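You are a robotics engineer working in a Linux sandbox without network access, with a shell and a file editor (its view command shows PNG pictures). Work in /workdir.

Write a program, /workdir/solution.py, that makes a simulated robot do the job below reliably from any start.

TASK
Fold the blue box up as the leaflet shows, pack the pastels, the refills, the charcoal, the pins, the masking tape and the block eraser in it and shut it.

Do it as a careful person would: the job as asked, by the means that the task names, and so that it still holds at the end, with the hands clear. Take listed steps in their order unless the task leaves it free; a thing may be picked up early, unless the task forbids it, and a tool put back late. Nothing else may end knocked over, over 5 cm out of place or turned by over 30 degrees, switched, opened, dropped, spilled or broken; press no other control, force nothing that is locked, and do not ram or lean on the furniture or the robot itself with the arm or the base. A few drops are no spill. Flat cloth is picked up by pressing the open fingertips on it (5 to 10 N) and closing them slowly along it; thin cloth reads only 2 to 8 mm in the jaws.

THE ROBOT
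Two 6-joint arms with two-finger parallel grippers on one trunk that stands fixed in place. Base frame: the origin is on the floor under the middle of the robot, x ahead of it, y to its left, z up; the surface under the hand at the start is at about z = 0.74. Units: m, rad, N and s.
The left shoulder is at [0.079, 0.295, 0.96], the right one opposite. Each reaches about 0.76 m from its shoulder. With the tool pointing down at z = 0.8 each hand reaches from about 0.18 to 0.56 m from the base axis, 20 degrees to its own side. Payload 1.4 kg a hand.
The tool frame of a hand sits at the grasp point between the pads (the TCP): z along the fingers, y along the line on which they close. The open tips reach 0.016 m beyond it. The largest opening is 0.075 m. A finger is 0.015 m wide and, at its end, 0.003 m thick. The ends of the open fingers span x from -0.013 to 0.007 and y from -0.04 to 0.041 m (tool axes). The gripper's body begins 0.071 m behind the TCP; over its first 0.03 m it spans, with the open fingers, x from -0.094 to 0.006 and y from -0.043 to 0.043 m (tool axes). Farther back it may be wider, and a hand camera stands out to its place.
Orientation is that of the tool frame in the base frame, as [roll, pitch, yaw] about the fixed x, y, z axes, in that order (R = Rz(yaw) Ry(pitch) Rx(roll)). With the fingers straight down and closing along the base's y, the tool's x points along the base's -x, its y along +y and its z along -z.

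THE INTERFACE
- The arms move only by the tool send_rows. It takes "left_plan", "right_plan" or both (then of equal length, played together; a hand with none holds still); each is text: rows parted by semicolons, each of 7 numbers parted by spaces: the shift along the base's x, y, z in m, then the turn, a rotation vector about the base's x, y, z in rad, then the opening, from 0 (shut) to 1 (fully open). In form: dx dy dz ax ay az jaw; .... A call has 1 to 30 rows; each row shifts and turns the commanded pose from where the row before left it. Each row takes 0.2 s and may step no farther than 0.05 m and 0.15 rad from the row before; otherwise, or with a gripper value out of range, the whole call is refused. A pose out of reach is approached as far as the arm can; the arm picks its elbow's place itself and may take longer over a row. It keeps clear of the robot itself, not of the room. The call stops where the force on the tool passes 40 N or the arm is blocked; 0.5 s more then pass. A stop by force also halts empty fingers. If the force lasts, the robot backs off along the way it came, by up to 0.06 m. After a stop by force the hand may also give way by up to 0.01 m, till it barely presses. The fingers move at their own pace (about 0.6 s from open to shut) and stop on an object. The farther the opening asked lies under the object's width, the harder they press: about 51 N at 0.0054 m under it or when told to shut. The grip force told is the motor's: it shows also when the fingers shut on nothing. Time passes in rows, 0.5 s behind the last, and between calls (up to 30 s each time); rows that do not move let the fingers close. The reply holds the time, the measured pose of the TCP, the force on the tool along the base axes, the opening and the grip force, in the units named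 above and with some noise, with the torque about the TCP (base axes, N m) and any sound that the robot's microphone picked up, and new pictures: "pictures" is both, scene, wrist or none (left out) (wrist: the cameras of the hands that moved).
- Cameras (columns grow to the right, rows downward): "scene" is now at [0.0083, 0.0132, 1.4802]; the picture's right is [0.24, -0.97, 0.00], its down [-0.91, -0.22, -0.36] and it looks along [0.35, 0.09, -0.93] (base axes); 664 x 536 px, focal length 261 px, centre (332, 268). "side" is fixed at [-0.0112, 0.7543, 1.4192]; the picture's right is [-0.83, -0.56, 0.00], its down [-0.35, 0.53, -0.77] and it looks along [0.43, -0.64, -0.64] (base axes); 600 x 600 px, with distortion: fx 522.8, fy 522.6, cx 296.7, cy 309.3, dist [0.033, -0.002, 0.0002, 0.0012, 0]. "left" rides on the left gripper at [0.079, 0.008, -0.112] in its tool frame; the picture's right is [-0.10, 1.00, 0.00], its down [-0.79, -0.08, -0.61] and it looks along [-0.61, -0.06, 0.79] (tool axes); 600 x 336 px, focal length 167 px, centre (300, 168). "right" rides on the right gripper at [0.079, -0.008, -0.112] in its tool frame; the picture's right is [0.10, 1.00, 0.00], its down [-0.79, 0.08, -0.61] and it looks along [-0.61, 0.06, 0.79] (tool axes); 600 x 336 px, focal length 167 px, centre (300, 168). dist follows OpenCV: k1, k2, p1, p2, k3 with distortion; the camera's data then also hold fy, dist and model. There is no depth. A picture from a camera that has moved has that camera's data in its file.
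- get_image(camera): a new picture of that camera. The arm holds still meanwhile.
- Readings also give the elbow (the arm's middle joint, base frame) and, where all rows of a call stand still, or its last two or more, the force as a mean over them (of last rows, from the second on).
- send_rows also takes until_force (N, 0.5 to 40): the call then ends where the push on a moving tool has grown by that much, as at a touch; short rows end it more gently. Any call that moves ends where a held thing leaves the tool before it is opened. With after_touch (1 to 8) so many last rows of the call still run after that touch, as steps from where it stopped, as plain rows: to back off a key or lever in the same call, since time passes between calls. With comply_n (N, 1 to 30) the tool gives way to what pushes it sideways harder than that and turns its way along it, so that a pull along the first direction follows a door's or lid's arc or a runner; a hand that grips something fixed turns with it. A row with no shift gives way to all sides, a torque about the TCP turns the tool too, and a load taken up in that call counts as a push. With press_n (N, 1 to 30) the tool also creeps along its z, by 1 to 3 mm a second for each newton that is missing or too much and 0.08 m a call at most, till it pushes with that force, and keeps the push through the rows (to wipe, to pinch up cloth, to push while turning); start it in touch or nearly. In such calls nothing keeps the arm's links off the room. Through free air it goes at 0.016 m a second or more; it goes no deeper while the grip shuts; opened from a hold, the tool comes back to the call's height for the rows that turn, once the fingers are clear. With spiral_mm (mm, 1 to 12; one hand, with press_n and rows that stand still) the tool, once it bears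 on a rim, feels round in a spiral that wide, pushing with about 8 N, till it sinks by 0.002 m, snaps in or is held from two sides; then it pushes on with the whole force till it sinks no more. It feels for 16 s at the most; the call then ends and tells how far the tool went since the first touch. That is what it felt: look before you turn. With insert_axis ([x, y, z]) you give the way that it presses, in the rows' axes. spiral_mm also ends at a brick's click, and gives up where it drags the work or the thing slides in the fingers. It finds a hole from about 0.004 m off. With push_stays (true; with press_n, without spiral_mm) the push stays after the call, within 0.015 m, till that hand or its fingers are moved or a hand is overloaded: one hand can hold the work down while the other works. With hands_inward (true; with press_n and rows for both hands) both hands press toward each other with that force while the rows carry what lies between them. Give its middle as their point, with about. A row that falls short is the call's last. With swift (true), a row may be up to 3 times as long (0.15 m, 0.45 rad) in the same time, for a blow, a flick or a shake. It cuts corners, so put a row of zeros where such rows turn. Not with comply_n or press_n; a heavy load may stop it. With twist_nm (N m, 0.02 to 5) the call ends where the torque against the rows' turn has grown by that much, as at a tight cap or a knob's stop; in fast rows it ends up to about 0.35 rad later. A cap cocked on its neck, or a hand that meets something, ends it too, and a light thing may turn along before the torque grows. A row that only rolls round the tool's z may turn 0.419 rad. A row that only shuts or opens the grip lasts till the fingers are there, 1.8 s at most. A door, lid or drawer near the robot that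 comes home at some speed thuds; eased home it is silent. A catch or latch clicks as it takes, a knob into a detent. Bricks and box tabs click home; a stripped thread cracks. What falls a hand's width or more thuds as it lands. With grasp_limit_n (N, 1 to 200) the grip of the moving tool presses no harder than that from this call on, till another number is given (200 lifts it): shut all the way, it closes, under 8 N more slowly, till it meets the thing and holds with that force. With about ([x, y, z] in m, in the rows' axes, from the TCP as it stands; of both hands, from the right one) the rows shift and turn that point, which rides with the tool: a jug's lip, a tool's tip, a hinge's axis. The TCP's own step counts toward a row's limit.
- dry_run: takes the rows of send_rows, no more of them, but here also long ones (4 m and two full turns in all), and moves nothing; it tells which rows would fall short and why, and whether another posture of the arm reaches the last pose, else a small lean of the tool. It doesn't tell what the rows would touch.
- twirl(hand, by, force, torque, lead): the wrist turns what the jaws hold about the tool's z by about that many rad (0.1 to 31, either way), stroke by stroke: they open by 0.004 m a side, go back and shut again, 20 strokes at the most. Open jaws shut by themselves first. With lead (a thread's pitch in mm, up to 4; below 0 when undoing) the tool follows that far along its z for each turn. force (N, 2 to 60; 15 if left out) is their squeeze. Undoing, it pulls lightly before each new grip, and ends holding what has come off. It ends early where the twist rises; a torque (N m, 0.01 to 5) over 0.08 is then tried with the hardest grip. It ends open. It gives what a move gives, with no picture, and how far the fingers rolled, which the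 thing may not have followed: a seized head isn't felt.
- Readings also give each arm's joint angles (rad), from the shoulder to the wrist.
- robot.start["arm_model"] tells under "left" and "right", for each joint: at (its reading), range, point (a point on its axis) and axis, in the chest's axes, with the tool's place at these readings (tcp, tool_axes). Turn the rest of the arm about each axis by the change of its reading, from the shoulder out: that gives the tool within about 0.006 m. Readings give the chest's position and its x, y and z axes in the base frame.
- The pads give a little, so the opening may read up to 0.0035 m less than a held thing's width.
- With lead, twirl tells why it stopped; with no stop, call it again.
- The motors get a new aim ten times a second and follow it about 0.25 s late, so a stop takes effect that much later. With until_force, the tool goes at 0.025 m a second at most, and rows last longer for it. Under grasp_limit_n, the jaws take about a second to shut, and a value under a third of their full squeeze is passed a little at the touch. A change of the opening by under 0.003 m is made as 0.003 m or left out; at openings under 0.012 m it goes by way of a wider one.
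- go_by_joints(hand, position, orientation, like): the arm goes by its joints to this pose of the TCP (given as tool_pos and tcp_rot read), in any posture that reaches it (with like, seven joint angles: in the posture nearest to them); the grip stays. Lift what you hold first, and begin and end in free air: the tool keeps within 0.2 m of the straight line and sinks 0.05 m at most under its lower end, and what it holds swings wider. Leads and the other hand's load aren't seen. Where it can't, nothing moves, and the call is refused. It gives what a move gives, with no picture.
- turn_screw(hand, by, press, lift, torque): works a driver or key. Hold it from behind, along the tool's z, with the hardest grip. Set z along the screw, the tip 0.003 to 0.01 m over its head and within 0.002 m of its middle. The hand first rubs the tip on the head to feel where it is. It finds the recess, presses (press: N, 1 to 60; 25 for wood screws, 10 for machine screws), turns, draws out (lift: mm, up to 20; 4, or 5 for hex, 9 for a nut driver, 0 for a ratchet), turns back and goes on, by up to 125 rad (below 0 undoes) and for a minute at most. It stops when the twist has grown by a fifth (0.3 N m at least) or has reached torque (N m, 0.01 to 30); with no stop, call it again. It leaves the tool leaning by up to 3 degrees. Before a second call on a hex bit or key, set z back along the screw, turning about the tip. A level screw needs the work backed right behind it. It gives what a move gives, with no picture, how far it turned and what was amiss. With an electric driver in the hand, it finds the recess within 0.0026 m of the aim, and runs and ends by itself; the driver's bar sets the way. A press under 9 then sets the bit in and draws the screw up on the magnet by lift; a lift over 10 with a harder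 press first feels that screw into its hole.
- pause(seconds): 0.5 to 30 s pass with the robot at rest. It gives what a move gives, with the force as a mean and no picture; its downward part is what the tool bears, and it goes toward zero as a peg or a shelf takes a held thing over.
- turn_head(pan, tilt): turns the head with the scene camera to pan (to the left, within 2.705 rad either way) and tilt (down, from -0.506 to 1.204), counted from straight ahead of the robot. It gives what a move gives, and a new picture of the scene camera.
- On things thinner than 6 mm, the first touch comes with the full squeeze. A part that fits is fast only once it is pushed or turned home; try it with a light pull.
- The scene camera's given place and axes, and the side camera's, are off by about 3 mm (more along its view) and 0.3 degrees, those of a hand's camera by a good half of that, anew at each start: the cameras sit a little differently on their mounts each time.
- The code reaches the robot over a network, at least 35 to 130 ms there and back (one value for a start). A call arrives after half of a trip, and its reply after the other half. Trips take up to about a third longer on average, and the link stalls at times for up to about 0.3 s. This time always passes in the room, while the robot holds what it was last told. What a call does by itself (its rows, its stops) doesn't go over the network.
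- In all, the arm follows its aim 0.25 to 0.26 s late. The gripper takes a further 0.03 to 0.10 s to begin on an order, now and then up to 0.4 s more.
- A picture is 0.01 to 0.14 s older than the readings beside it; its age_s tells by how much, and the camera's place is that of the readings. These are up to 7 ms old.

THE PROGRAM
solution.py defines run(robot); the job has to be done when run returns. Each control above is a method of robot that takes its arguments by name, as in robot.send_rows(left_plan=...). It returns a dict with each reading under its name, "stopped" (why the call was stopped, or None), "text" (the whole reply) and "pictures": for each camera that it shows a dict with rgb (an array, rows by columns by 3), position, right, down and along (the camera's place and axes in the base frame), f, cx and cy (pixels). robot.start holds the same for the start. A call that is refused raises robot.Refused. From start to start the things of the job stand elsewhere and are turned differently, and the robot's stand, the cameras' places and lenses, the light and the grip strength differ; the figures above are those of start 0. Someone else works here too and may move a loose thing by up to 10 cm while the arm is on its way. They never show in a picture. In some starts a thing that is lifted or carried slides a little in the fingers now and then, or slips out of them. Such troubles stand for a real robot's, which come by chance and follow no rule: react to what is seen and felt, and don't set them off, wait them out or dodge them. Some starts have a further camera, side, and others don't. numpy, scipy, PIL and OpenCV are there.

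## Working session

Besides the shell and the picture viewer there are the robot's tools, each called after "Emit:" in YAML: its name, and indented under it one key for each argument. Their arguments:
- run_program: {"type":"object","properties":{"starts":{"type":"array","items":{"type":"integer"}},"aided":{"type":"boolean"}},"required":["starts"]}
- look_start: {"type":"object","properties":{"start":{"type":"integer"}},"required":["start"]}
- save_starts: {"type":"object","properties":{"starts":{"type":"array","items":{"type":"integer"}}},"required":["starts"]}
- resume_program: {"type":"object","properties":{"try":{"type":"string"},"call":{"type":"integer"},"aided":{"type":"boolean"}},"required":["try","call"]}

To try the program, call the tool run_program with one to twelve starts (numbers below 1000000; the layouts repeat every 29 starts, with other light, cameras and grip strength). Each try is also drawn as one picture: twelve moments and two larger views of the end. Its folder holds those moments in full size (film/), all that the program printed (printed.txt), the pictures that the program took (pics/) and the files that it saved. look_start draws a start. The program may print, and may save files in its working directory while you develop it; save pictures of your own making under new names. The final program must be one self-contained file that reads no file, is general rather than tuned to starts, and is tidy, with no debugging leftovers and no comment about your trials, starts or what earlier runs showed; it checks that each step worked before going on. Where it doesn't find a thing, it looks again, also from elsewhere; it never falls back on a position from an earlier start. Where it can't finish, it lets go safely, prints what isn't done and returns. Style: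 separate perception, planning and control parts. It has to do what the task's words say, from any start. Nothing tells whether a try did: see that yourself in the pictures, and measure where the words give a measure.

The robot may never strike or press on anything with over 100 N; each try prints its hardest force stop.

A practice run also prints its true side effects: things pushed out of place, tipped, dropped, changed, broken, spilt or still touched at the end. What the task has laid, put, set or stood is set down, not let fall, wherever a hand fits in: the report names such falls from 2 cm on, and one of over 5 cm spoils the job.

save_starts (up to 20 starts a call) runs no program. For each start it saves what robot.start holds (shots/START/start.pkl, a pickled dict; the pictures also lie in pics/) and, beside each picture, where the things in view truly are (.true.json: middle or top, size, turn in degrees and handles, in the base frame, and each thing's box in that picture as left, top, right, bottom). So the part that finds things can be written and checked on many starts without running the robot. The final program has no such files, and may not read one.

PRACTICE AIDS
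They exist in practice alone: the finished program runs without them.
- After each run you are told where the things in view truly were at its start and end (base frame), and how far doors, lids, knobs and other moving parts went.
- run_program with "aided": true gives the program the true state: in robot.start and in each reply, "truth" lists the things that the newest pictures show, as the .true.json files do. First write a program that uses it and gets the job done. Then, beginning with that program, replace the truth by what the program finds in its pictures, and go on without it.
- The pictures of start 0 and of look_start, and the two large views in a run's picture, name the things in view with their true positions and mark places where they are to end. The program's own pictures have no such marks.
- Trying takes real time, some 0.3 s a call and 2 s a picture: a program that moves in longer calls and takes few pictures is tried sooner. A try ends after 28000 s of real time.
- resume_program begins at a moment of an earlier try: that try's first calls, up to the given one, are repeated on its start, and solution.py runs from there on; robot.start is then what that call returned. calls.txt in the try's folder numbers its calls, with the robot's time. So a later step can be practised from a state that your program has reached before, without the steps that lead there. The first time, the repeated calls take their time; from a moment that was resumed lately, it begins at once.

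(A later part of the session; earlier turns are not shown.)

```bash
cd /workdir; cat src/c_perception.py
```

```text
# ======================================================================================
# Perception
# ======================================================================================

class Belief:
    """A Gaussian belief about how hands and cameras lie off their readings, and about the box.

    For each arm: joint offsets, their ripple, sag, backlash, the shift and turn of the whole
    arm, and those of its camera's mount.  Then the scene camera, the box's x, y and yaw, and
    the angles of the creases.
    """
    ARM_MEAN = np.r_[[0] * 18, 0, 5e-4, 2e-4, 2e-4, 1e-4, 0, 0, 8e-4, 0, 28e-4, 25e-4, 0,
                     0, 0, 0, 0, -0.015, 0, [0] * 6]
    ARM_SPREAD = np.r_[0.007, 0.007, 0.007, 0.035, 0.025, 0.045, [12e-4] * 12, [6e-4] * 6,
                       [2e-3] * 6, 6, 6, 2.5, 0.008, 0.011, 0.008, [1.4] * 3, [25e-4] * 3]
    LINK_MASSES = np.array([1.47, 0.98, 0.47, 0.4, 0.7])
    PARTS = {"left": slice(0, 42), "right": slice(42, 84), "scene": slice(84, 90)}
    PLACE = slice(90, 93)
    BOX = slice(90, 93 + len(CREASES))

    def __init__(self, chains):
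        self.chains = chains
        self.mean = np.r_[self.ARM_MEAN, self.ARM_MEAN, np.zeros(9 + len(CREASES))]
        self.cover = np.diag(np.r_[self.ARM_SPREAD, self.ARM_SPREAD, 3, 3, 5, [0.005] * 3,
                                   [10] * 3, [0.2] * len(CREASES)] ** 2)

    @property
    def box(self):
        return as_box(self.mean[self.BOX])

    def doubt(self, name):
        index = self.PLACE.stop + CREASES.index(name)
        return np.sqrt(self.cover[index, index])

    def _reset(self, index, value, spread):
        self.cover[index], self.cover[:, index] = 0, 0
        self.mean[index], self.cover[index, index] = value, spread ** 2

    def expect_place(self, place, spread):
        for offset, (value, scale) in enumerate(zip(place, (1, 1, 0.4))):
            self._reset(self.PLACE.start + offset, value, spread * scale)

    def expect_angles(self, angles, spread):
        for name, value in angles.items():
            self._reset(self.PLACE.stop + CREASES.index(name), value, spread)

    def loosen(self, spread):
        """The box has been touched: it may have slid, and its bent creases have crept."""
        creep = [1.0 if abs(angle) > 3 else 0.05 for angle in self.box.angles.values()]
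        self.cover[self.BOX, self.BOX] += np.diag(np.r_[spread, spread, 0.4 * spread, creep] ** 2)

    def _effects(self, hand, angles, camera=False):
        """How each parameter of an arm moves its tool, or its camera, at these joint angles."""
        pose, points, axes = self.chains[hand].forward(angles)
        place = pose[:3, 3]
        jacobian = np.vstack([np.cross(axes, place - points).T, axes.T])
        centres = np.array([points[1:3].mean(0), points[2:4].mean(0), points[3], points[5],
                            apply(pose, [-44, 0, -90])])
        weight = np.array([0] + [
            np.cross(self.LINK_MASSES[j - 1:] @ (centres[j - 1:] - points[j]), -0.00981 * Z)
            @ axes[j] for j in range(1, 6)])

        def mounted(turn, pivot):
            return np.block([[turn, np.cross(turn.T, place - pivot).T], [np.zeros((3, 3)), turn]])

        return np.c_[jacobian, jacobian * np.sin(2 * angles), jacobian * np.cos(2 * angles),
                     jacobian * weight, jacobian * np.tanh(weight / 0.1),
                     mounted(np.eye(3), points[0]),
                     mounted(pose[:3, :3], apply(pose, [79, 0, -112])) * camera]

    def _offset(self, hand, angles):
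        return self._effects(hand, angles) @ self.mean[self.PARTS[hand]]

    def tool_pose(self, hand, angles):
        """Where the tool truly is at these readings."""
        pose = self.chains[hand].forward(angles)[0]
        return twisted(self._offset(hand, angles), pose[:3, 3]) @ pose

    def true_chain(self, hand):
        """The arm's kinematics with its joints' offsets taken in: near enough for planning."""
        chain = copy(self.chains[hand])
        chain.zero = chain.zero - self.mean[self.PARTS[hand]][:6]
        return chain

    def readings_for(self, hand, goal, angles):
        """The readings, near the given ones, at which the tool truly has a pose."""
        for _ in range(3):
            before = angles
            pose = twisted(-self._offset(hand, angles), goal[:3, 3]) @ goal
            angles, miss = self.chains[hand].solve(pose, angles)
            if abs(angles - before).max() < 0.02:
                break
        return angles, miss

    def camera_link(self, name, angles):
        """How the belief moves a camera: (matrix, noise of one picture, pivot)."""
        link = np.zeros((6, len(self.mean)))
        if name not in HANDS:
            link[:, self.PARTS[name]] = np.eye(6)
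            return link, np.diag([1e-3] * 3 + [1e-6] * 3) ** 2, None
        link[:, self.PARTS[name]] = self._effects(name, angles, camera=True)
        pose, jacobian = self.chains[name].jacobian(angles)
        noise = jacobian @ jacobian.T * 0.0016 ** 2 + np.diag([0.1] * 3 + [0.0012] * 3) ** 2
        return link, noise, pose[:3, 3]

    def prior(self, views):
        """The belief about the views' cameras and the box: (matrix, mean, covariance)."""
        link = np.vstack([view.link for view in views] + [np.eye(len(self.mean))[self.BOX]])
        cover = link @ self.cover @ link.T
        for k, view in enumerate(views):
            cover[6 * k:6 * k + 6, 6 * k:6 * k + 6] += view.noise
        return link, link @ self.mean, cover

    def absorb(self, views, fit):
        link, mean, cover = self.prior(views)
        gain = np.linalg.solve(cover, link @ self.cover).T
        self.mean = self.mean + gain @ (fit.values - mean)
        self.cover = self.cover - gain @ (cover - fit.cover) @ gain.T
        self.cover = (self.cover + self.cover.T) / 2

    def absorb_mount(self, hand, slopes, errors, spread):
        """Take in pixel errors that a shift of the hand's camera on its mount explains."""
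        link = np.zeros((len(errors), len(self.mean)))
        link[:, self.PARTS[hand].stop - 6:self.PARTS[hand].stop - 3] = slopes
        cover = link @ self.cover @ link.T + spread ** 2 * np.eye(len(errors))
        gain = np.linalg.solve(cover, link @ self.cover).T
        self.mean = self.mean + gain @ (errors - link @ self.mean)
        self.cover = self.cover - gain @ cover @ gain.T


def as_box(values):
    return Box(*values[:3], dict(zip(CREASES, values[3:])))


@dataclass
class Camera:
    pose: np.ndarray
    focal: float
    centre: np.ndarray
    shape: tuple

    def pixels(self, points):
        return self.flatten(apply(invert(self.pose), points))

    def flatten(self, local):
        return self.focal * local[..., :2] / np.maximum(local[..., 2:], 1.0) + self.centre

    def on_level(self, pixel, height):
        """The point at this height that a pixel shows."""
        ray = self.pose[:3, :3] @ np.r_[(pixel - self.centre) / self.focal, 1]
        return self.pose[:3, 3] + ray * (height - self.pose[2, 3]) / ray[2]


def sample(image, pixels, beyond=0):
    pixels = pixels.astype(np.float32)
    return cv2.remap(image, pixels[..., 0], pixels[..., 1], cv2.INTER_LINEAR, borderValue=beyond)


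def blur(image, sigma):
    return cv2.GaussianBlur(image, (0, 0), sigma)


class View:
    """A picture, its camera, and which of its pixels show blue card or the robot."""

    def __init__(self, name, picture, belief, postures):
        self.name = name
        axes = np.array([picture["right"], picture["down"], picture["along"]], float).T
        left, _, right = np.linalg.svd(axes)
        self.told = Camera(frame(left @ right, 1000 * np.array(picture["position"])), picture["f"],
                           np.array([picture["cx"], picture["cy"]]) - 0.5, picture["rgb"].shape[:2])
        self.link, self.noise, pivot = belief.camera_link(name, postures.get(name, [None])[0])
        self.pivot = self.told.pose[:3, 3] if pivot is None else pivot
        self.camera = self.moved(self.link @ belief.mean)
        self.colour = balanced(picture["rgb"])
        smooth = blur(self.colour, 0.6)
        blueness = (smooth[..., 2] - smooth[..., 0]) / (smooth.sum(2) + 0.15)
        self.blue = np.clip((blueness - 0.04) / 0.14, 0, 1)
        self.free = free_of_arms(self.camera, name, belief, postures)

    def moved(self, twist):
        return replace(self.told, pose=twisted(twist, self.pivot) @ self.told.pose)


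def balanced(rgb):
    """The picture scaled so that the white table reads about (1, 1, 1)."""
    image = rgb.astype(np.float32)
    some = blur(image, 1.5)[::4, ::4].reshape(-1, 3)
    grey = some[np.ptp(some, axis=1) < 0.25 * some.max(1)]
    grey = grey if len(grey) > 50 else some
    bright = grey[grey.sum(1) >= np.percentile(grey.sum(1), 80)]
    return image / np.median(bright, axis=0)


def free_of_arms(camera, name, belief, postures):
    """1 where no arm can be in the picture."""
    hidden = np.zeros(camera.shape, np.uint8)
    to_camera = invert(camera.pose)
    for hand, (angles, gap) in postures.items():
        tool = to_camera @ belief.tool_pose(hand, angles)
        parts = [finger_points(gap, side, (0, 36, 80)) for side in (1, -1)] + [PALM * [1, 1.3, 1]]
        if hand != name:
            parts.append(HAND_BODY[len(PALM):])
            balls = apply(to_camera, arm_balls(belief.chains[hand], angles, gap))
            for ball, radius in zip(balls[8:], RADII[8:] + 8):
                if ball[2] > radius:
                    cv2.circle(hidden, camera.flatten(ball).astype(int).tolist(),
                               int(radius * camera.focal * np.linalg.norm(ball) / ball[2] ** 2), 1, -1)
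        for points in parts:
            local = apply(tool, points)
            if (local[:, 2] > 20).sum() > 2:
                hull = cv2.convexHull(camera.flatten(local[local[:, 2] > 20]).astype(np.int32))
                cv2.fillConvexPoly(hidden, hull, 1)
    return 1 - cv2.dilate(hidden, np.ones((7, 7), np.uint8)).astype(np.float32)


# ---- the box in a picture ------------------------------------------------------------

def panel_edges(name):
    """(start, end, whether the edge is cut rather than creased) round a panel."""
    hinges = [p for key, p in PANELS.items() if key != "floor" and name in (key, p.parent)]
    corners = np.array(PANELS[name].outline, float)
    return [(a, b, not any(abs((np.array([a, b]) - p.hinge) @ p.across[:2]).max() < 1.6
                           for p in hinges))
            for a, b in zip(corners, np.roll(corners, -1, 0))]


def edge_marks():
    """Points along all edges: their panel's number, place and direction."""
    marks = []
    for number, name in enumerate(PANELS):
        for start, end, _ in EDGES[name]:
            count = int(length(end - start) / 4)
            marks += [[number, *(start + (end - start) * (k + 0.5) / count), CARD / 2,
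                       *(end - start) / length(end - start), 0] for k in range(count)]
    marks = np.array(marks)
    return marks[:, 0].astype(int), marks[:, 1:4], marks[:, 4:]


EDGES = {name: panel_edges(name) for name in PANELS}
MARK_PANEL, MARK_PLACE, MARK_WAY = edge_marks()
CARRIED = np.array([[crease in lineage(name) for crease in CREASES] for name in PANELS])


def render(camera, box, fine=2):
    """The box as a camera sees it: the share of blue in each pixel, and inverse depth."""
    height, width = np.array(camera.shape) * fine
    blue, nearness = np.zeros((2, height, width), np.float32)

    def paint(corners, normal, value):
        if corners[:, 2].min() < 15:
            corners = cut_off(corners, 15)
        if len(corners) < 3:
            return
        pixels = (camera.flatten(corners) + 0.5) * fine - 0.5
        left, top = np.maximum(pixels.min(0).astype(int), 0)
        right, bottom = np.minimum(pixels.max(0).astype(int) + 2, (width, height))
        if right <= left or bottom <= top:
            return
        mask = np.zeros((bottom - top, right - left), np.uint8)
        cv2.fillPoly(mask, [np.round((pixels - (left, top)) * 16).astype(np.int32)], 1, shift=4)
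        plane = (normal / (normal @ corners[0])).astype(np.float32)
        across, down = [(((np.arange(a, b) + 0.5) / fine - 0.5 - c) / camera.focal).astype(np.float32)
                        for a, b, c in zip((left, top), (right, bottom), camera.centre)]
        near = np.minimum(plane[0] * across + (plane[1] * down + plane[2])[:, None],
                          np.float32(1 / corners[:, 2].min()))
        front = (mask > 0) & (near > nearness[top:bottom, left:right])
        np.copyto(nearness[top:bottom, left:right], near, where=front)
        np.copyto(blue[top:bottom, left:right], np.float32(value), where=front)

    to_camera = invert(camera.pose) @ box.pose
    for name, fold in panel_frames(box.angles).items():
        pose = to_camera @ fold
        normal = pose[:3, 2]
        under = apply(pose, [(*corner, 0) for corner in PANELS[name].outline])
        over = under + CARD * normal
        if normal @ under[0] > 0:
            paint(under, normal, 1)
        if normal @ over[0] < 0:
            paint(over, normal, 1)
        for k, (start, end, cut) in enumerate(EDGES[name]):
            outward = pose[:3, :2] @ [end[1] - start[1], start[0] - end[0]]
            if outward @ under[k] < 0:
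                following = (k + 1) % len(under)
                paint(np.array([under[k], under[following], over[following], over[k]]),
                      outward, not cut)
    size = camera.shape[::-1]
    return (cv2.resize(blue, size, interpolation=cv2.INTER_AREA),
            cv2.resize(nearness, size, interpolation=cv2.INTER_NEAREST))


def cut_off(corners, depth):
    """The part of a polygon that lies deeper than this."""
    kept = []
    for a, b in zip(corners, np.roll(corners, -1, 0)):
        if a[2] >= depth:
            kept.append(a)
        if (a[2] >= depth) != (b[2] >= depth):
            kept.append(a + (b - a) * (depth - a[2]) / (b[2] - a[2]))
    return np.array(kept)


@dataclass
class Marks:
    """Edge points that should show in a view, each with the profile of blue across it."""
    index: np.ndarray
    pixel: np.ndarray
    normal: np.ndarray
    profile: np.ndarray


def profiles(image, pixel, normal, reach):
    """Three parallel cuts across each edge point, in steps of half a pixel."""
    steps = np.arange(-reach, reach + 0.1, 0.5)[:, None]
    along = normal[:, ::-1] * [1, -1]
    return np.array([sample(image, (pixel + side * along)[:, None] + steps * normal[:, None])
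                     for side in (-1.5, 0, 1.5)])


def mark_places(box, index):
    frames = np.array([box.pose @ fold for fold in panel_frames(box.angles).values()])
    frames = frames[MARK_PANEL[index]]
    return (np.einsum("nij,nj->ni", frames[:, :3, :3], MARK_PLACE[index]) + frames[:, :3, 3],
            np.einsum("nij,nj->ni", frames[:, :3, :3], MARK_WAY[index]))


def visible_marks(camera, free, box, without=()):
    blue, nearness = render(camera, box)
    index = np.flatnonzero(~CARRIED[:, [CREASES.index(name) for name in without]].any(1)[MARK_PANEL])
    place, way = mark_places(box, index)
    depth = apply(invert(camera.pose), place)[:, 2]
    pixel = camera.pixels(place)
    along = camera.pixels(place + way) - pixel
    stride = np.linalg.norm(along, axis=1)
    normal = along[:, ::-1] * [1, -1] / (stride[:, None] + 1e-9)
    cuts = profiles(blur(blue, 0.7), pixel, normal, 4)
    profile = cuts.mean(0)
    slope = np.diff(profile, axis=1) ** 2
    good = ((depth > 40) & (stride * depth > 0.25 * camera.focal)
            & (sample(nearness, pixel[:, None])[:, 0] * (depth - 6) < 1)
            & (profiles(free, pixel, normal, 4).min((0, 2)) > 0.9)
            & (np.ptp(profile, axis=1) > 0.3)
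            & (abs(cuts[0] - cuts[2]).max(1) < 0.5 * np.ptp(profile, axis=1))
            & (slope[:, 3:-3].sum(1) > 0.6 * slope.sum(1)))
    return Marks(index[good], pixel[good], normal[good], profile[good])


def match_marks(view, marks, reach):
    """How far along its normal each mark's profile is found, and whether it is."""
    seen = profiles(view.blue, marks.pixel, marks.normal, reach + 4).mean(0)
    windows = np.lib.stride_tricks.sliding_window_view(seen, marks.profile.shape[1], axis=1)
    wanted = marks.profile - marks.profile.mean(1, keepdims=True)
    level = windows.mean(2)
    product = np.einsum("nsk,nk->ns", windows, wanted) / wanted.shape[1]
    likeness = product / (wanted.std(1)[:, None] * windows.std(2) + 1e-6)
    shifts = np.arange(-reach, reach + 0.1, 0.5)
    usable = ((likeness > 0.75) & (product > 0.35 * wanted.var(1)[:, None])
              & (abs(level - marks.profile.mean(1, keepdims=True)) < 0.35))
    score = np.where(usable, likeness - 0.15 * (shifts / reach) ** 2, -1)
    best, rows = score[:, 1:-1].argmax(1) + 1, np.arange(len(seen))
    before, peak, after = (likeness[rows, best + k] for k in (-1, 0, 1))
    fine = np.clip((after - before) / (2 * np.maximum(2 * peak - before - after, 1e-3)), -1, 1)
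    return shifts[best] + 0.5 * fine, score[rows, best] > 0


def mark_slopes(camera, box, index, normal):
    """Pixels that marks move along their normals: per mm of their places, per value of the box."""
    place = mark_places(box, index)[0]
    local = apply(invert(camera.pose), place)
    scale = camera.focal / local[:, 2:]
    by_place = scale * np.c_[normal, -(normal * local[:, :2]).sum(1) / local[:, 2]]
    by_place = by_place @ camera.pose[:3, :3].T
    frames = panel_frames(box.angles)
    hinges = np.array([apply(box.pose @ frames[n], [*PANELS[n].hinge, CARD / 2]) for n in CREASES])
    axes = np.array([(box.pose @ frames[n])[:3, :3] @ PANELS[n].axis for n in CREASES])
    by_fold = np.einsum("nkj,nj->nk", np.cross(axes, place[:, None] - hinges), by_place)
    by_yaw = np.cross(place - box.pose[:3, 3], by_place)[:, 2]
    return place, by_place, np.c_[by_place[:, :2], by_yaw * DEG,
                                  by_fold * CARRIED[MARK_PANEL[index]] * DEG]


@dataclass
class Fit:
    """The twists of the views' cameras followed by the values of the box, and their support."""
    values: np.ndarray
    cover: np.ndarray = None
    panel: np.ndarray = None        # of each mark that should show: its panel's number
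    found: np.ndarray = None        # and whether it was found in its place

    @property
    def box(self):
        return as_box(self.values[-3 - len(CREASES):])

    def support(self, name=None):
        """The share of the edges that were found: of all, or of those a crease carries."""
        chosen = self.found if name is None else self.found[CARRIED[self.panel, CREASES.index(name)]]
        return chosen.sum() / max(len(chosen), 8 if name else 40)

    @property
    def refuted(self):
        return len(self.found) >= 60 and self.support() < 0.5


def fit_box(views, mean, cover, start, reaches, without=()):
    """Move cameras and box, against a Gaussian prior, till the box's edges lie on those seen.

    Bright surroundings eat into the blue by part of a pixel: one more unknown for each view.
    """
    count, size = len(views), len(mean)
    stiffness = np.zeros((size + count, size + count))
    stiffness[:size, :size], stiffness[size:, size:] = np.linalg.inv(cover), np.eye(count) / 0.3 ** 2
    mean, values = np.r_[mean, [0.4] * count], np.r_[start, [0.4] * count]
    for reach in reaches:
        targets = []
        for k, view in enumerate(views):
            marks = visible_marks(view.moved(values[6 * k:6 * k + 6]), view.free,
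                                  Fit(values[:size]).box, without)
            span = reach if view.name in HANDS else max(2, reach // 2)
            if len(marks.index):
                targets.append((k, marks, span, *match_marks(view, marks, span)))
        for _ in range(4):
            normal, pull, panel, found = stiffness.copy(), stiffness @ (mean - values), [], []
            box = Fit(values[:size]).box
            for k, marks, span, shift, matched in targets:
                twist = values[6 * k:6 * k + 6]
                camera = views[k].moved(twist)
                place, by_place, by_box = mark_slopes(camera, box, marks.index, marks.normal)
                slopes = np.zeros((len(place), size + count))
                slopes[:, 6 * k:6 * k + 6] = -np.c_[
                    by_place, np.cross(place - views[k].pivot - twist[:3], by_place)]
                slopes[:, 6 * count:size] = by_box
                slopes[:, size + k] = marks.profile[:, -1] - marks.profile[:, 0]
                error = (shift + ((marks.pixel - camera.pixels(place)) * marks.normal).sum(1)
                         - slopes[:, size + k] * values[size + k])
                weight = matched / (1 + (error / max(span / 5, 0.6)) ** 2) / 0.6 ** 2
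                normal += slopes.T @ (slopes * weight[:, None])
                pull += slopes.T @ (weight * error)
                panel += MARK_PANEL[marks.index].tolist()
                found += (matched & (abs(error) < 1.3)).tolist()
            values = values + np.linalg.solve(normal, pull)
    return Fit(values[:size], np.linalg.inv(normal)[:size, :size],
               np.array(panel, int), np.array(found, bool))


def likeliest_angles(views, fit, ranges):
    """Of the creases' angles within these (low, high, step), those that look most like the views."""
    cameras = [view.moved(fit.values[6 * k:6 * k + 6]) for k, view in enumerate(views)]

    def best_of(candidates, sigma):
        seen = [blur(view.blue, sigma) for view in views]

        def mismatch(angles):
            box = fit.box.folded(angles)
            return sum(((blur(render(camera, box, 1)[0], sigma + 0.2) - blue) ** 2 * view.free).sum()
                       for camera, view, blue in zip(cameras, views, seen))

        return min(candidates, key=mismatch)

    grid = itertools.product(*(np.arange(low, high + 1, step) for low, high, step in ranges.values()))
    best = best_of([dict(zip(ranges, angles)) for angles in grid], 1.5 * len(ranges))
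    for name, (_, _, step) in ranges.items():
        best = best_of([{**best, name: best[name] + step * k / 3} for k in range(-2, 3)], 1.2)
    return best


def observe_box(belief, views, ranges=None, reaches=(14, 7, 3)):
    """Fit the box to the views; creases with a range are searched for.  A good fit is kept."""
    ranges = ranges or {}
    _, mean, cover = belief.prior(views)
    fit = fit_box(views, mean, cover, mean, reaches, without=ranges)
    if ranges:
        angles = likeliest_angles(views, fit, ranges)
        belief.expect_angles(angles, 8)
        _, mean, cover = belief.prior(views)
        for name, angle in angles.items():
            fit.values[CREASES.index(name) - len(CREASES)] = angle
    fit = fit_box(views, mean, cover, fit.values, (6, 3, 2) if ranges else (2,))
    if fit.support() > 0.55:
        belief.absorb(views, fit)
    return fit




def locate_box(view, box, yaws):
    """Where, with one of these yaws, a box that is folded like this one covers most blue."""
    seen = from_above(view.blue * view.free, view.camera, MAP_X, MAP_Y, TABLE)
    span = MAP_STEP * np.arange(-85, 86)
    seen = np.pad(seen, len(span) // 2)
    found = []
    for yaw in yaws:
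        drawn = render(view.camera, replace(box, yaw=yaw), 1)[0]
        drawn = from_above(drawn, view.camera, box.x + span, box.y + span, TABLE)
        template = 2 * drawn - cv2.dilate(drawn, np.ones((9, 9), np.uint8))
        score = cv2.matchTemplate(seen, template, cv2.TM_CCORR) / max(drawn.sum(), 1)
        row, column = np.unravel_index(score.argmax(), score.shape)
        found.append((score.max(), (MAP_X[row], MAP_Y[column], yaw)))
    score, place = max(found)
    return place if score > 0.4 else None


# ---- the fingertips in a hand's own picture ------------------------------------------

FINGER_SIGHTS = np.array([[3, 40.6, 13.9], [3, -39.9, 13.9]])  # where open fingers look 6 px wide


def finger_sight(view, guess):
    """The pixel at which a finger is 6 px wide, if it stands out from a plain ground."""
    window = cv2.getRectSubPix(view.colour[..., 2].copy(), (21, 25), tuple(guess))
    window = blur(cv2.resize(window, None, fx=8, fy=8, interpolation=cv2.INTER_CUBIC), 3)
    around = np.r_[window[:16].ravel(), window[:100, :8].ravel(), window[:100, -8:].ravel()]
    ground, finger = np.median(around), np.percentile(window[140:], 15)
    dark = window < (ground + finger) / 2
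    row = np.argmax(dark.sum(1) >= 48)
    if row < 20 or ground < 1.6 * finger or np.percentile(abs(around / ground - 1), 95) > 0.2:
        return None
    return guess + (np.array([np.flatnonzero(dark[row]).mean(), row]) + 0.5) / 8 - (10.5, 12.5)


def observe_fingers(belief, view, angles):
    """Learn from the open fingers how the camera sits on its hand."""
    tool = belief.chains[view.name].forward(angles)[0]
    for point in FINGER_SIGHTS:
        guess = view.told.pixels(apply(tool, point))
        sight = finger_sight(view, guess)
        if sight is not None:
            slopes = view.told.pixels(apply(tool, point - np.eye(3))) - guess
            belief.absorb_mount(view.name, slopes.T, sight - guess, 0.6)


# ---- the table -----------------------------------------------------------------------

MAP_STEP = 4
MAP_X, MAP_Y = np.arange(120, 860, MAP_STEP), np.arange(-760, 760, MAP_STEP)


def from_above(image, camera, xs, ys, height):
    """A picture laid flat on a level: its rows run along x, its columns along y."""
    points = np.stack(np.broadcast_arrays(xs[:, None], ys[None], height), -1)
    return sample(image, camera.pixels(points))


@dataclass
class Ground:
    """Where the box may lie."""
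    edge: float             # x of the table's near edge
    limit: float            # x up to which the blank lay, so that nothing stands in the way
    distance: np.ndarray    # on the map: how far it is to the next other thing

    def room(self, points):
        rows = np.rint((points[..., 0] - MAP_X[0]) / MAP_STEP).astype(int)
        columns = np.rint((points[..., 1] - MAP_Y[0]) / MAP_STEP).astype(int)
        return self.distance[rows.clip(0, len(MAP_X) - 1), columns.clip(0, len(MAP_Y) - 1)]


def survey_ground(view, box):
    colour = from_above(view.colour, view.camera, MAP_X, MAP_Y, TABLE + 2)
    card = from_above(render(view.camera, box, 1)[0], view.camera, MAP_X, MAP_Y, TABLE + 2) > 0.2
    card = cv2.dilate(card.astype(np.uint8), np.ones((5, 5), np.uint8))
    bare = (colour.min(2) > 0.55) & (np.ptp(colour, axis=2) < 0.2 * colour.max(2))
    taken = cv2.morphologyEx((~bare & (card == 0)).astype(np.uint8), cv2.MORPH_OPEN, np.ones((3, 3)))
    ahead = abs(MAP_Y - box.y) < 300
    bright = cv2.erode((bare & (colour.min(2) > 0.72)).astype(np.uint8), np.ones((3, 3)))
    edge = np.percentile(MAP_X[bright[:, ahead].argmax(0)], 30) - MAP_STEP
    taken[MAP_X < edge + 12] = 0
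    distance = MAP_STEP * (cv2.distanceTransform(1 - taken, cv2.DIST_L2, 5) - 0.5)
    return Ground(edge, box.corners()[:, 0].max(), distance)
```

```bash
cd /workdir; sed -n 1,400p src/e_planning.py
```

```text
# ======================================================================================
# Planning
# ======================================================================================

class Waypoint(NamedTuple):
    """A pose of the tool, its opening, and the load that its point `at` puts on the work."""
    pose: np.ndarray
    gap: float
    force: np.ndarray = ZERO
    at: np.ndarray = TIP
    moment: np.ndarray = ZERO

    def shifted(self, u=0, v=0, z=0):
        return Waypoint(frame(origin=(u, v, z)) @ self.pose, self.gap, at=self.at)

    def opened(self, gap):
        return self._replace(gap=gap)

    def on(self, box):
        """From the box frame to the base frame."""
        turn = box.pose[:3, :3]
        return self._replace(pose=box.pose @ self.pose, force=turn @ self.force,
                             moment=turn @ self.moment)

    @property
    def wrench(self):
        return np.r_[self.force, np.cross(self.pose[:3, :3] @ self.at, self.force) + self.moment]


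def hand_at(point, yaw=0, tilt=0, roll=0, gap=0, force=ZERO, at=TIP, moment=ZERO):
    """The tool with its point `at` on a point; the fingers lean by tilt toward the yaw."""
    turn, at = about(Z, yaw) @ about(Y, -tilt) @ about(X, roll) @ DOWN, np.array(at, float)
    return Waypoint(frame(turn, point - turn @ at), gap, np.array(force, float), at, moment)


PARKED = {hand: Waypoint(frame(DOWN, (250, 450 * SIDE[hand], 1000)), OPEN) for hand in HANDS}
HOVER = 72          # height from which the fingertips come down, over the walls


# ---- the ways to do each fold, in the box frame --------------------------------------

@dataclass
class Way:
    """One way to do a step.  Its cost is in mm of clearance that it is worth giving up."""
    hand: str
    cost: float

    def keys(self):
        """Waypoints that stand for the whole motion."""
        raise NotImplementedError

    def partner_keys(self):
        """What the other hand does meanwhile, key by key."""
        return []

    def footing(self):
        """Points that need the table under them."""
        return np.empty((0, 3))

    def brinks(self):
        """Points that may be over the table or beyond it, but not right at its edge."""
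        return np.empty((0, 3))


@dataclass
class Straddle(Way):
    """The fingers stand on either side of a panel; sense tells which one is outside."""
    name: str
    angle: float
    offset: float
    sense: int

    def __post_init__(self):
        self.panel = PANELS[self.name]
        self.origin = np.r_[self.panel.hinge, 0] + self.offset * self.panel.axis
        self.yaw = self.panel.outward - 90 * self.sense
        self.span = self.panel.depth * cos(self.angle)


@dataclass
class Pinch(Straddle):
    """Lifts a flat panel: one finger presses inside its crease, the other takes up its edge."""
    roll: float
    INSET, PRESS, LEVEL = 7, 20, -3.2

    def pose(self, inset, height, gap, roll, opening, press=0, share=0):
        back = 3 * (roll > 0)
        point = self.origin - (inset + back * cos(roll)) * self.panel.across + height * Z
        inner = np.array([0, -self.sense * (gap / 2 + back), TIP[2]])
        waypoint = hand_at(point, self.yaw, 0, self.sense * roll, opening, -press * Z, inner)
        return waypoint._replace(at=inner + self.sense * gap * share * Y)

    def above(self):
        return self.pose(10, HOVER, OPEN, 0, OPEN)

    def lowered(self, height, press=0):
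        gap = self.INSET + self.span + 6
        return self.pose(self.INSET, height, gap, self.LEVEL, gap, press, 0.45)

    def shut(self):
        return self.pose(self.INSET - 1, CARD, self.INSET + self.span - 1, self.LEVEL, 0,
                         self.PRESS, 0.45)

    def inset(self, tool, gap):
        return (self.origin - apply(tool, [0, -self.sense * gap / 2, TIP[2]])) @ self.panel.across

    def rolling(self, inset, gap):
        return [self.pose(inset, CARD, gap, roll, 0, self.PRESS - 3)
                for roll in np.linspace(0, self.roll, 10)]

    def leaving(self, inset, gap):
        return [self.pose(inset, 6, gap + 20, self.roll, OPEN)] * 2 + [
            self.pose(15, 14, OPEN, 0, OPEN), self.above()]

    def keys(self):
        return [self.above(), self.lowered(CARD), self.leaving(self.INSET, self.span + 7)[0]]

    def footing(self):
        return np.array([self.origin - 4 * self.panel.across])

    def brinks(self):
        return np.array([self.origin + (self.span + 3) * self.panel.across])


@dataclass
class Sweep(Straddle):
    """Bends a lifted panel over, to a peak from which it springs back to upright."""
    tilt: float
    peak: float
    GAP = 45

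    def pose(self, out, height, force=ZERO):
        at = [TIP_CORNER[0] * (self.tilt > 0), self.sense * self.GAP / 2, TIP[2]]
        return hand_at(self.origin + out * self.panel.across + height * Z, self.yaw, self.tilt, 0,
                       self.GAP, force, at)

    def at_angle(self, angle, effort=1):
        depth, across = self.panel.depth, self.panel.across
        moment = effort * crease_moment(self.name, angle, self.angle)
        if angle <= 90:
            lap = np.interp(angle, [40, 70], [min(11, depth * sin(self.angle) + 0.5), 11])
            push = max(5 * effort, moment / depth / max(sin(angle), 0.6))
            return self.pose(depth * cos(angle) + CARD / 2 * sin(angle),
                             CARD / 2 + depth * sin(angle) - lap, -push * across)
        radius = depth - 11
        return self.pose(radius * cos(angle) + CARD / 2 * sin(angle),
                         CARD / 2 * (1 - cos(angle)) + radius * sin(angle),
                         moment / radius * (cos(angle) * Z - sin(angle) * across))

    def beside(self, off, up):
        return self.at_angle(self.angle).shifted(*(off * self.panel.across + up * Z))

    def above(self):
        return self.pose(self.span + 14, HOVER)

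    def bending(self):
        first = np.arange(self.angle + 6, 50, 6)
        return [self.at_angle(a) for a in np.r_[first, np.linspace(max(52, self.angle), self.peak, 10)]]

    def leaving(self):
        return [self.at_angle(angle, max(0, (angle - 90) / (self.peak - 89)))
                for angle in np.arange(self.peak, 89, -22)] + [self.pose(20, HOVER)]

    def keys(self):
        return [self.above(), self.beside(14, 0), self.at_angle(90), self.at_angle(self.peak)]


@dataclass
class EarTurn(Way):
    """Takes an ear of an upright side wall from above and turns it in; first is the hand's turn."""
    name: str
    angle: float
    first: float
    peak: float
    GAP, HEIGHT = 34, 16

    def pose(self, turn, gap, height=HEIGHT, place=None):
        hinge = PANELS[self.name].hinge
        side, end = np.sign(hinge)
        way = direction(end * (90 + side * (turn if place is None else place)))
        point = np.array([side * PANELS["far"].hinge[0], hinge[1]]) + (42 if side > 0 else 37) * way
        return hand_at(np.r_[point, height], end * (90 + side * turn) + 180 * (side > 0), gap=gap)

    def around(self, height=HEIGHT):
        return self.pose(self.first, self.GAP, height, self.angle)

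    def turning(self, start, end):
        return [self.pose(turn, 0) for turn in np.linspace(start, end, int(abs(end - start) / 6) + 2)[1:]]

    def keys(self):
        return [self.around(HOVER), self.around(), self.pose(88, 22, HOVER)] + [
            self.pose(turn, 0) for turn in np.linspace(self.first, self.peak, 6)]


def strip_point(angles, beyond):
    """(v, z) on the middle plane of the front strip, beyond the inner wall's crease or before it."""
    front, top, inner = (direction(180 - total) for total in np.cumsum(angles))
    return (np.array([PANELS["front"].hinge[1], CARD / 2]) + PANELS["front"].depth * front
            + (PANELS["top"].depth + min(beyond, 0)) * top + max(beyond, 0) * inner)


def strip_face(angles, name, beyond):
    """(v, z) on the outer face of a panel of the front strip."""
    fold = panel_frames(dict(zip(STRIP, angles)))[name]
    return apply(fold, [0, PANELS[name].hinge[1] - beyond, 0])[1:]


@dataclass
class StripWay(Way):
    angles: tuple
    offset: float
    tilt: float


@dataclass
class Crack(StripWay):
    """Wedges the front wall up and bends its two close creases, one after the other."""
    WEDGE, LOOSE = 43, 25
    ON_TOP = 1.5 - PANELS["top"].depth      # the fingertips reach just over the wall top

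    def pose(self, point, slope, gap=0, moment=0, force=(0, 0)):
        at = [TIP_CORNER[0] if self.tilt else TIP[0], (CARD - max(gap, CARD)) / 2, TIP[2]]
        turn = about(X, 90 - slope) @ about(Y, -self.tilt) @ DOWN
        return Waypoint(frame(turn, np.r_[self.offset, point] - turn @ at), gap, np.r_[0, force],
                        np.array(at), -moment * X)

    def along(self, angles, beyond, gap=0, moment=0, force=(0, 0)):
        return self.pose(strip_point(angles, beyond), sum(angles), gap, moment, force)

    def bending(self, start, end, beyond, moment, count):
        return [self.along(angles, beyond, moment=moment) for angles in np.linspace(start, end, count)[1:]]

    def approach(self):
        """Two waypoints before the inner wall's edge, then those that take the strip up."""
        if self.angles[0] > 15:
            upright = (62, *self.angles[1:])
            return [self.along(self.angles, 80, 40), self.along(self.angles, 55, 40),
                    self.along(self.angles, 25, self.LOOSE), self.along(upright, 20, self.LOOSE, force=(2, 0))]
        edge = strip_point(self.angles, PANELS["inner"].depth)
        under = min(16, (edge[1] - 5.5) / sin(self.WEDGE))
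        tip = edge + under * direction(-self.WEDGE)
        return [self.pose(tip + shift, self.WEDGE, self.LOOSE) for shift in ((-25, 50), (-14, 1), (-2, 0))] + [
            self.along(angles, beyond, self.LOOSE, force=force) for angles, beyond, force in (
                ((8, 5, 32), 41 - under, (1, 2)), ((30, 6, 28), 25, (3, 1)),
                ((55, 5, 25), 20, (3, 0)), ((80, 4, 24), 16, (3, 0)))]

    def keys(self):
        return self.approach() + [self.along((35, 10, 100), 6), self.along((32, 110, 0), self.ON_TOP),
                                  self.along((42, 65, 0), 60, 37)]


@dataclass
class Tuck(StripWay):
    """Rolls the front wall up and its inner wall over, and presses the tabs into the floor."""
    ROLL = 42

    def pose(self, point, gap, roll, force=(0, 0)):
        """The leading finger on a point."""
        return hand_at(np.r_[self.offset, point], 0, self.tilt, roll, gap, np.r_[0, force], [0, gap / 2, TIP[2]])

    def behind(self, front, force=0, off=0):
        """The trailing finger behind the front wall."""
        angles = (front, *self.angles[1:])
        if front < 90 - self.ROLL:
            point = strip_face(angles, "front", 47) + 14 * direction(self.ROLL - 90)
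        else:
            point = strip_face(angles, "front", 34)
        return self.pose(point - (off, 0) + OPEN * direction(self.ROLL), OPEN, self.ROLL, (force, 0))

    def over(self, total):
        """The leading finger on the inner wall, the three creases adding up to a total."""
        extra = (total - 88 - sum(self.angles[1:])) / 2
        angles = (88, self.angles[1] + extra, self.angles[2] + extra)
        roll, push, press = (np.interp(total, [158, 180, 205, 230], values)
                             for values in ([self.ROLL, 28, 12, 0], [5, 4, 3, 1], [0, -3, -4, -4]))
        point = strip_face(angles, "inner", 35)
        gap = min((point[0] - strip_face(angles, "front", 30)[0]) / cos(roll), OPEN)
        return self.pose(point, gap, roll, (push, press))

    def clamp(self, height, press=0):
        return self.pose((-66, height), 9.5, -1, (0, -press)).opened(0)

    def start(self):
        return self.behind(self.angles[0], 0, 9)

    def raising(self):
        return [self.behind(front, front / 17) for front in np.linspace(max(50, self.angles[0]), 86, 3)]

    def rolling(self):
        first = min(83 + sum(self.angles[1:]), 215)
        return [self.over(total) for total in np.linspace(first, 230, 4)] + [
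            self.pose((-56, 22), 19.5, -1), self.clamp(22)]

    def keys(self):
        return [self.start().shifted(0, -25, 45), self.start(), *self.raising(), *self.rolling(), self.clamp(86)]


@dataclass
class WallGrip(Way):
    """Takes an upright wall from above."""
    name: str
    offset: float
    sense: int
    tilt: float

    def pose(self, height=27, gap=0):
        panel = PANELS[self.name]
        middle = np.r_[panel.hinge, height] + self.offset * panel.axis
        middle -= 3.3 * (self.name == "front") * panel.across
        return hand_at(middle, panel.outward - 90 * self.sense, self.tilt, gap=gap)

    def keys(self):
        return [self.pose(HOVER, 40), self.pose()]


@dataclass
class Drag(Way):
    """Both hands press on the flat blank, far apart."""
    offset: float
    turn: float
    SPOTS = {"left": 225, "right": -100}

    def pair(self, height=CARD, press=0):
        return [hand_at([self.offset, self.SPOTS[hand], height], self.turn - 22 * SIDE[hand], 10, 0, 15,
                        -press * Z, TIP_CORNER) for hand in HANDS]

    def keys(self):
        return [self.pair(HOVER)[0], self.pair()[0]]

    def partner_keys(self):
        return [self.pair(HOVER)[1], self.pair()[1]]

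    def footing(self):
        return np.array([[self.offset - 10, v, 0] for v in self.SPOTS.values()])


def lid_point(back, lid, along, flap=0, down=0, out=0):
    """(v, z) so far along the lid, then down the flap, then off the outer face."""
    return (np.array([PANELS["back"].hinge[1], CARD / 2]) + 47.1 * direction(back)
            + along * direction(back + lid) + down * direction(back + lid + flap)
            + out * direction(back + lid + flap - 90))


@dataclass
class LidWay(Way):
    """The left hand works on the lid, from behind; the right hand holds the front wall."""
    back: float
    lid: float
    flap: float
    tilt: float
    MIDDLE, LID = -5, PANELS["lid"].depth

    def holding(self, height=27, gap=0, force=(0, 0)):
        return hand_at([self.MIDDLE, -70.8, height], gap=gap, force=np.r_[0, force])

    def partner_keys(self):
        return [self.holding()] * len(self.keys())


@dataclass
class LidLift(LidWay):
    """Takes the flap and lifts the lid with the back wall off the table."""

    def pose(self, back, down=21, gap=0, pull=0):
        flap = min(self.flap - 0.35 * back, 80 - 0.7 * back)
        return hand_at(np.r_[self.MIDDLE, lid_point(back, self.lid, self.LID, flap, down)], 0, self.tilt,
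                       back + self.lid + flap - 90, gap, np.r_[0, pull * direction(back + 90)])

    def keys(self):
        return [self.pose(self.back, 75, 30), self.pose(self.back), self.pose(25), self.pose(50),
                self.pose(24, 65, 30)]


@dataclass
class LidPush(LidWay):
    """Pushes the lifted lid up from below till the back wall stands."""

    def pose(self, back, off=0, push=0):
        slope = max(back, 48)
        point = (lid_point(back, self.lid, self.LID, out=CARD / 2) - 22 * direction(slope)
                 + off * direction(slope - 90))
        return hand_at(np.r_[self.MIDDLE, point], 0, self.tilt, -58, 0,
                       np.r_[0, push * direction(back + 90)], [0, -3, TIP[2]])

    def keys(self):
        return [self.pose(self.back, 30).shifted(0, 25, 45), self.pose(self.back, 30),
                self.pose(60), self.pose(94), self.pose(48, 25).shifted(0, 30, 30)]


@dataclass
class LidClose(LidWay):
    """The left hand spans lid and back wall; the right one holds against it, then guides the flap."""
    ROLL, AJAR = 66, 68

    def spanning(self, back, lid, push=0, slant=0, off=12, out=0, brace=0):
        """The leading finger on the lid, the trailing one so far off the back wall."""
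        lid = max(lid, self.lid)
        point = lid_point(back, lid, np.interp(lid, [30, 60], [48, 56]), out=CARD / 2 + out)
        trail = np.array([75.5 + off, 32]) - point
        if back < 90:
```

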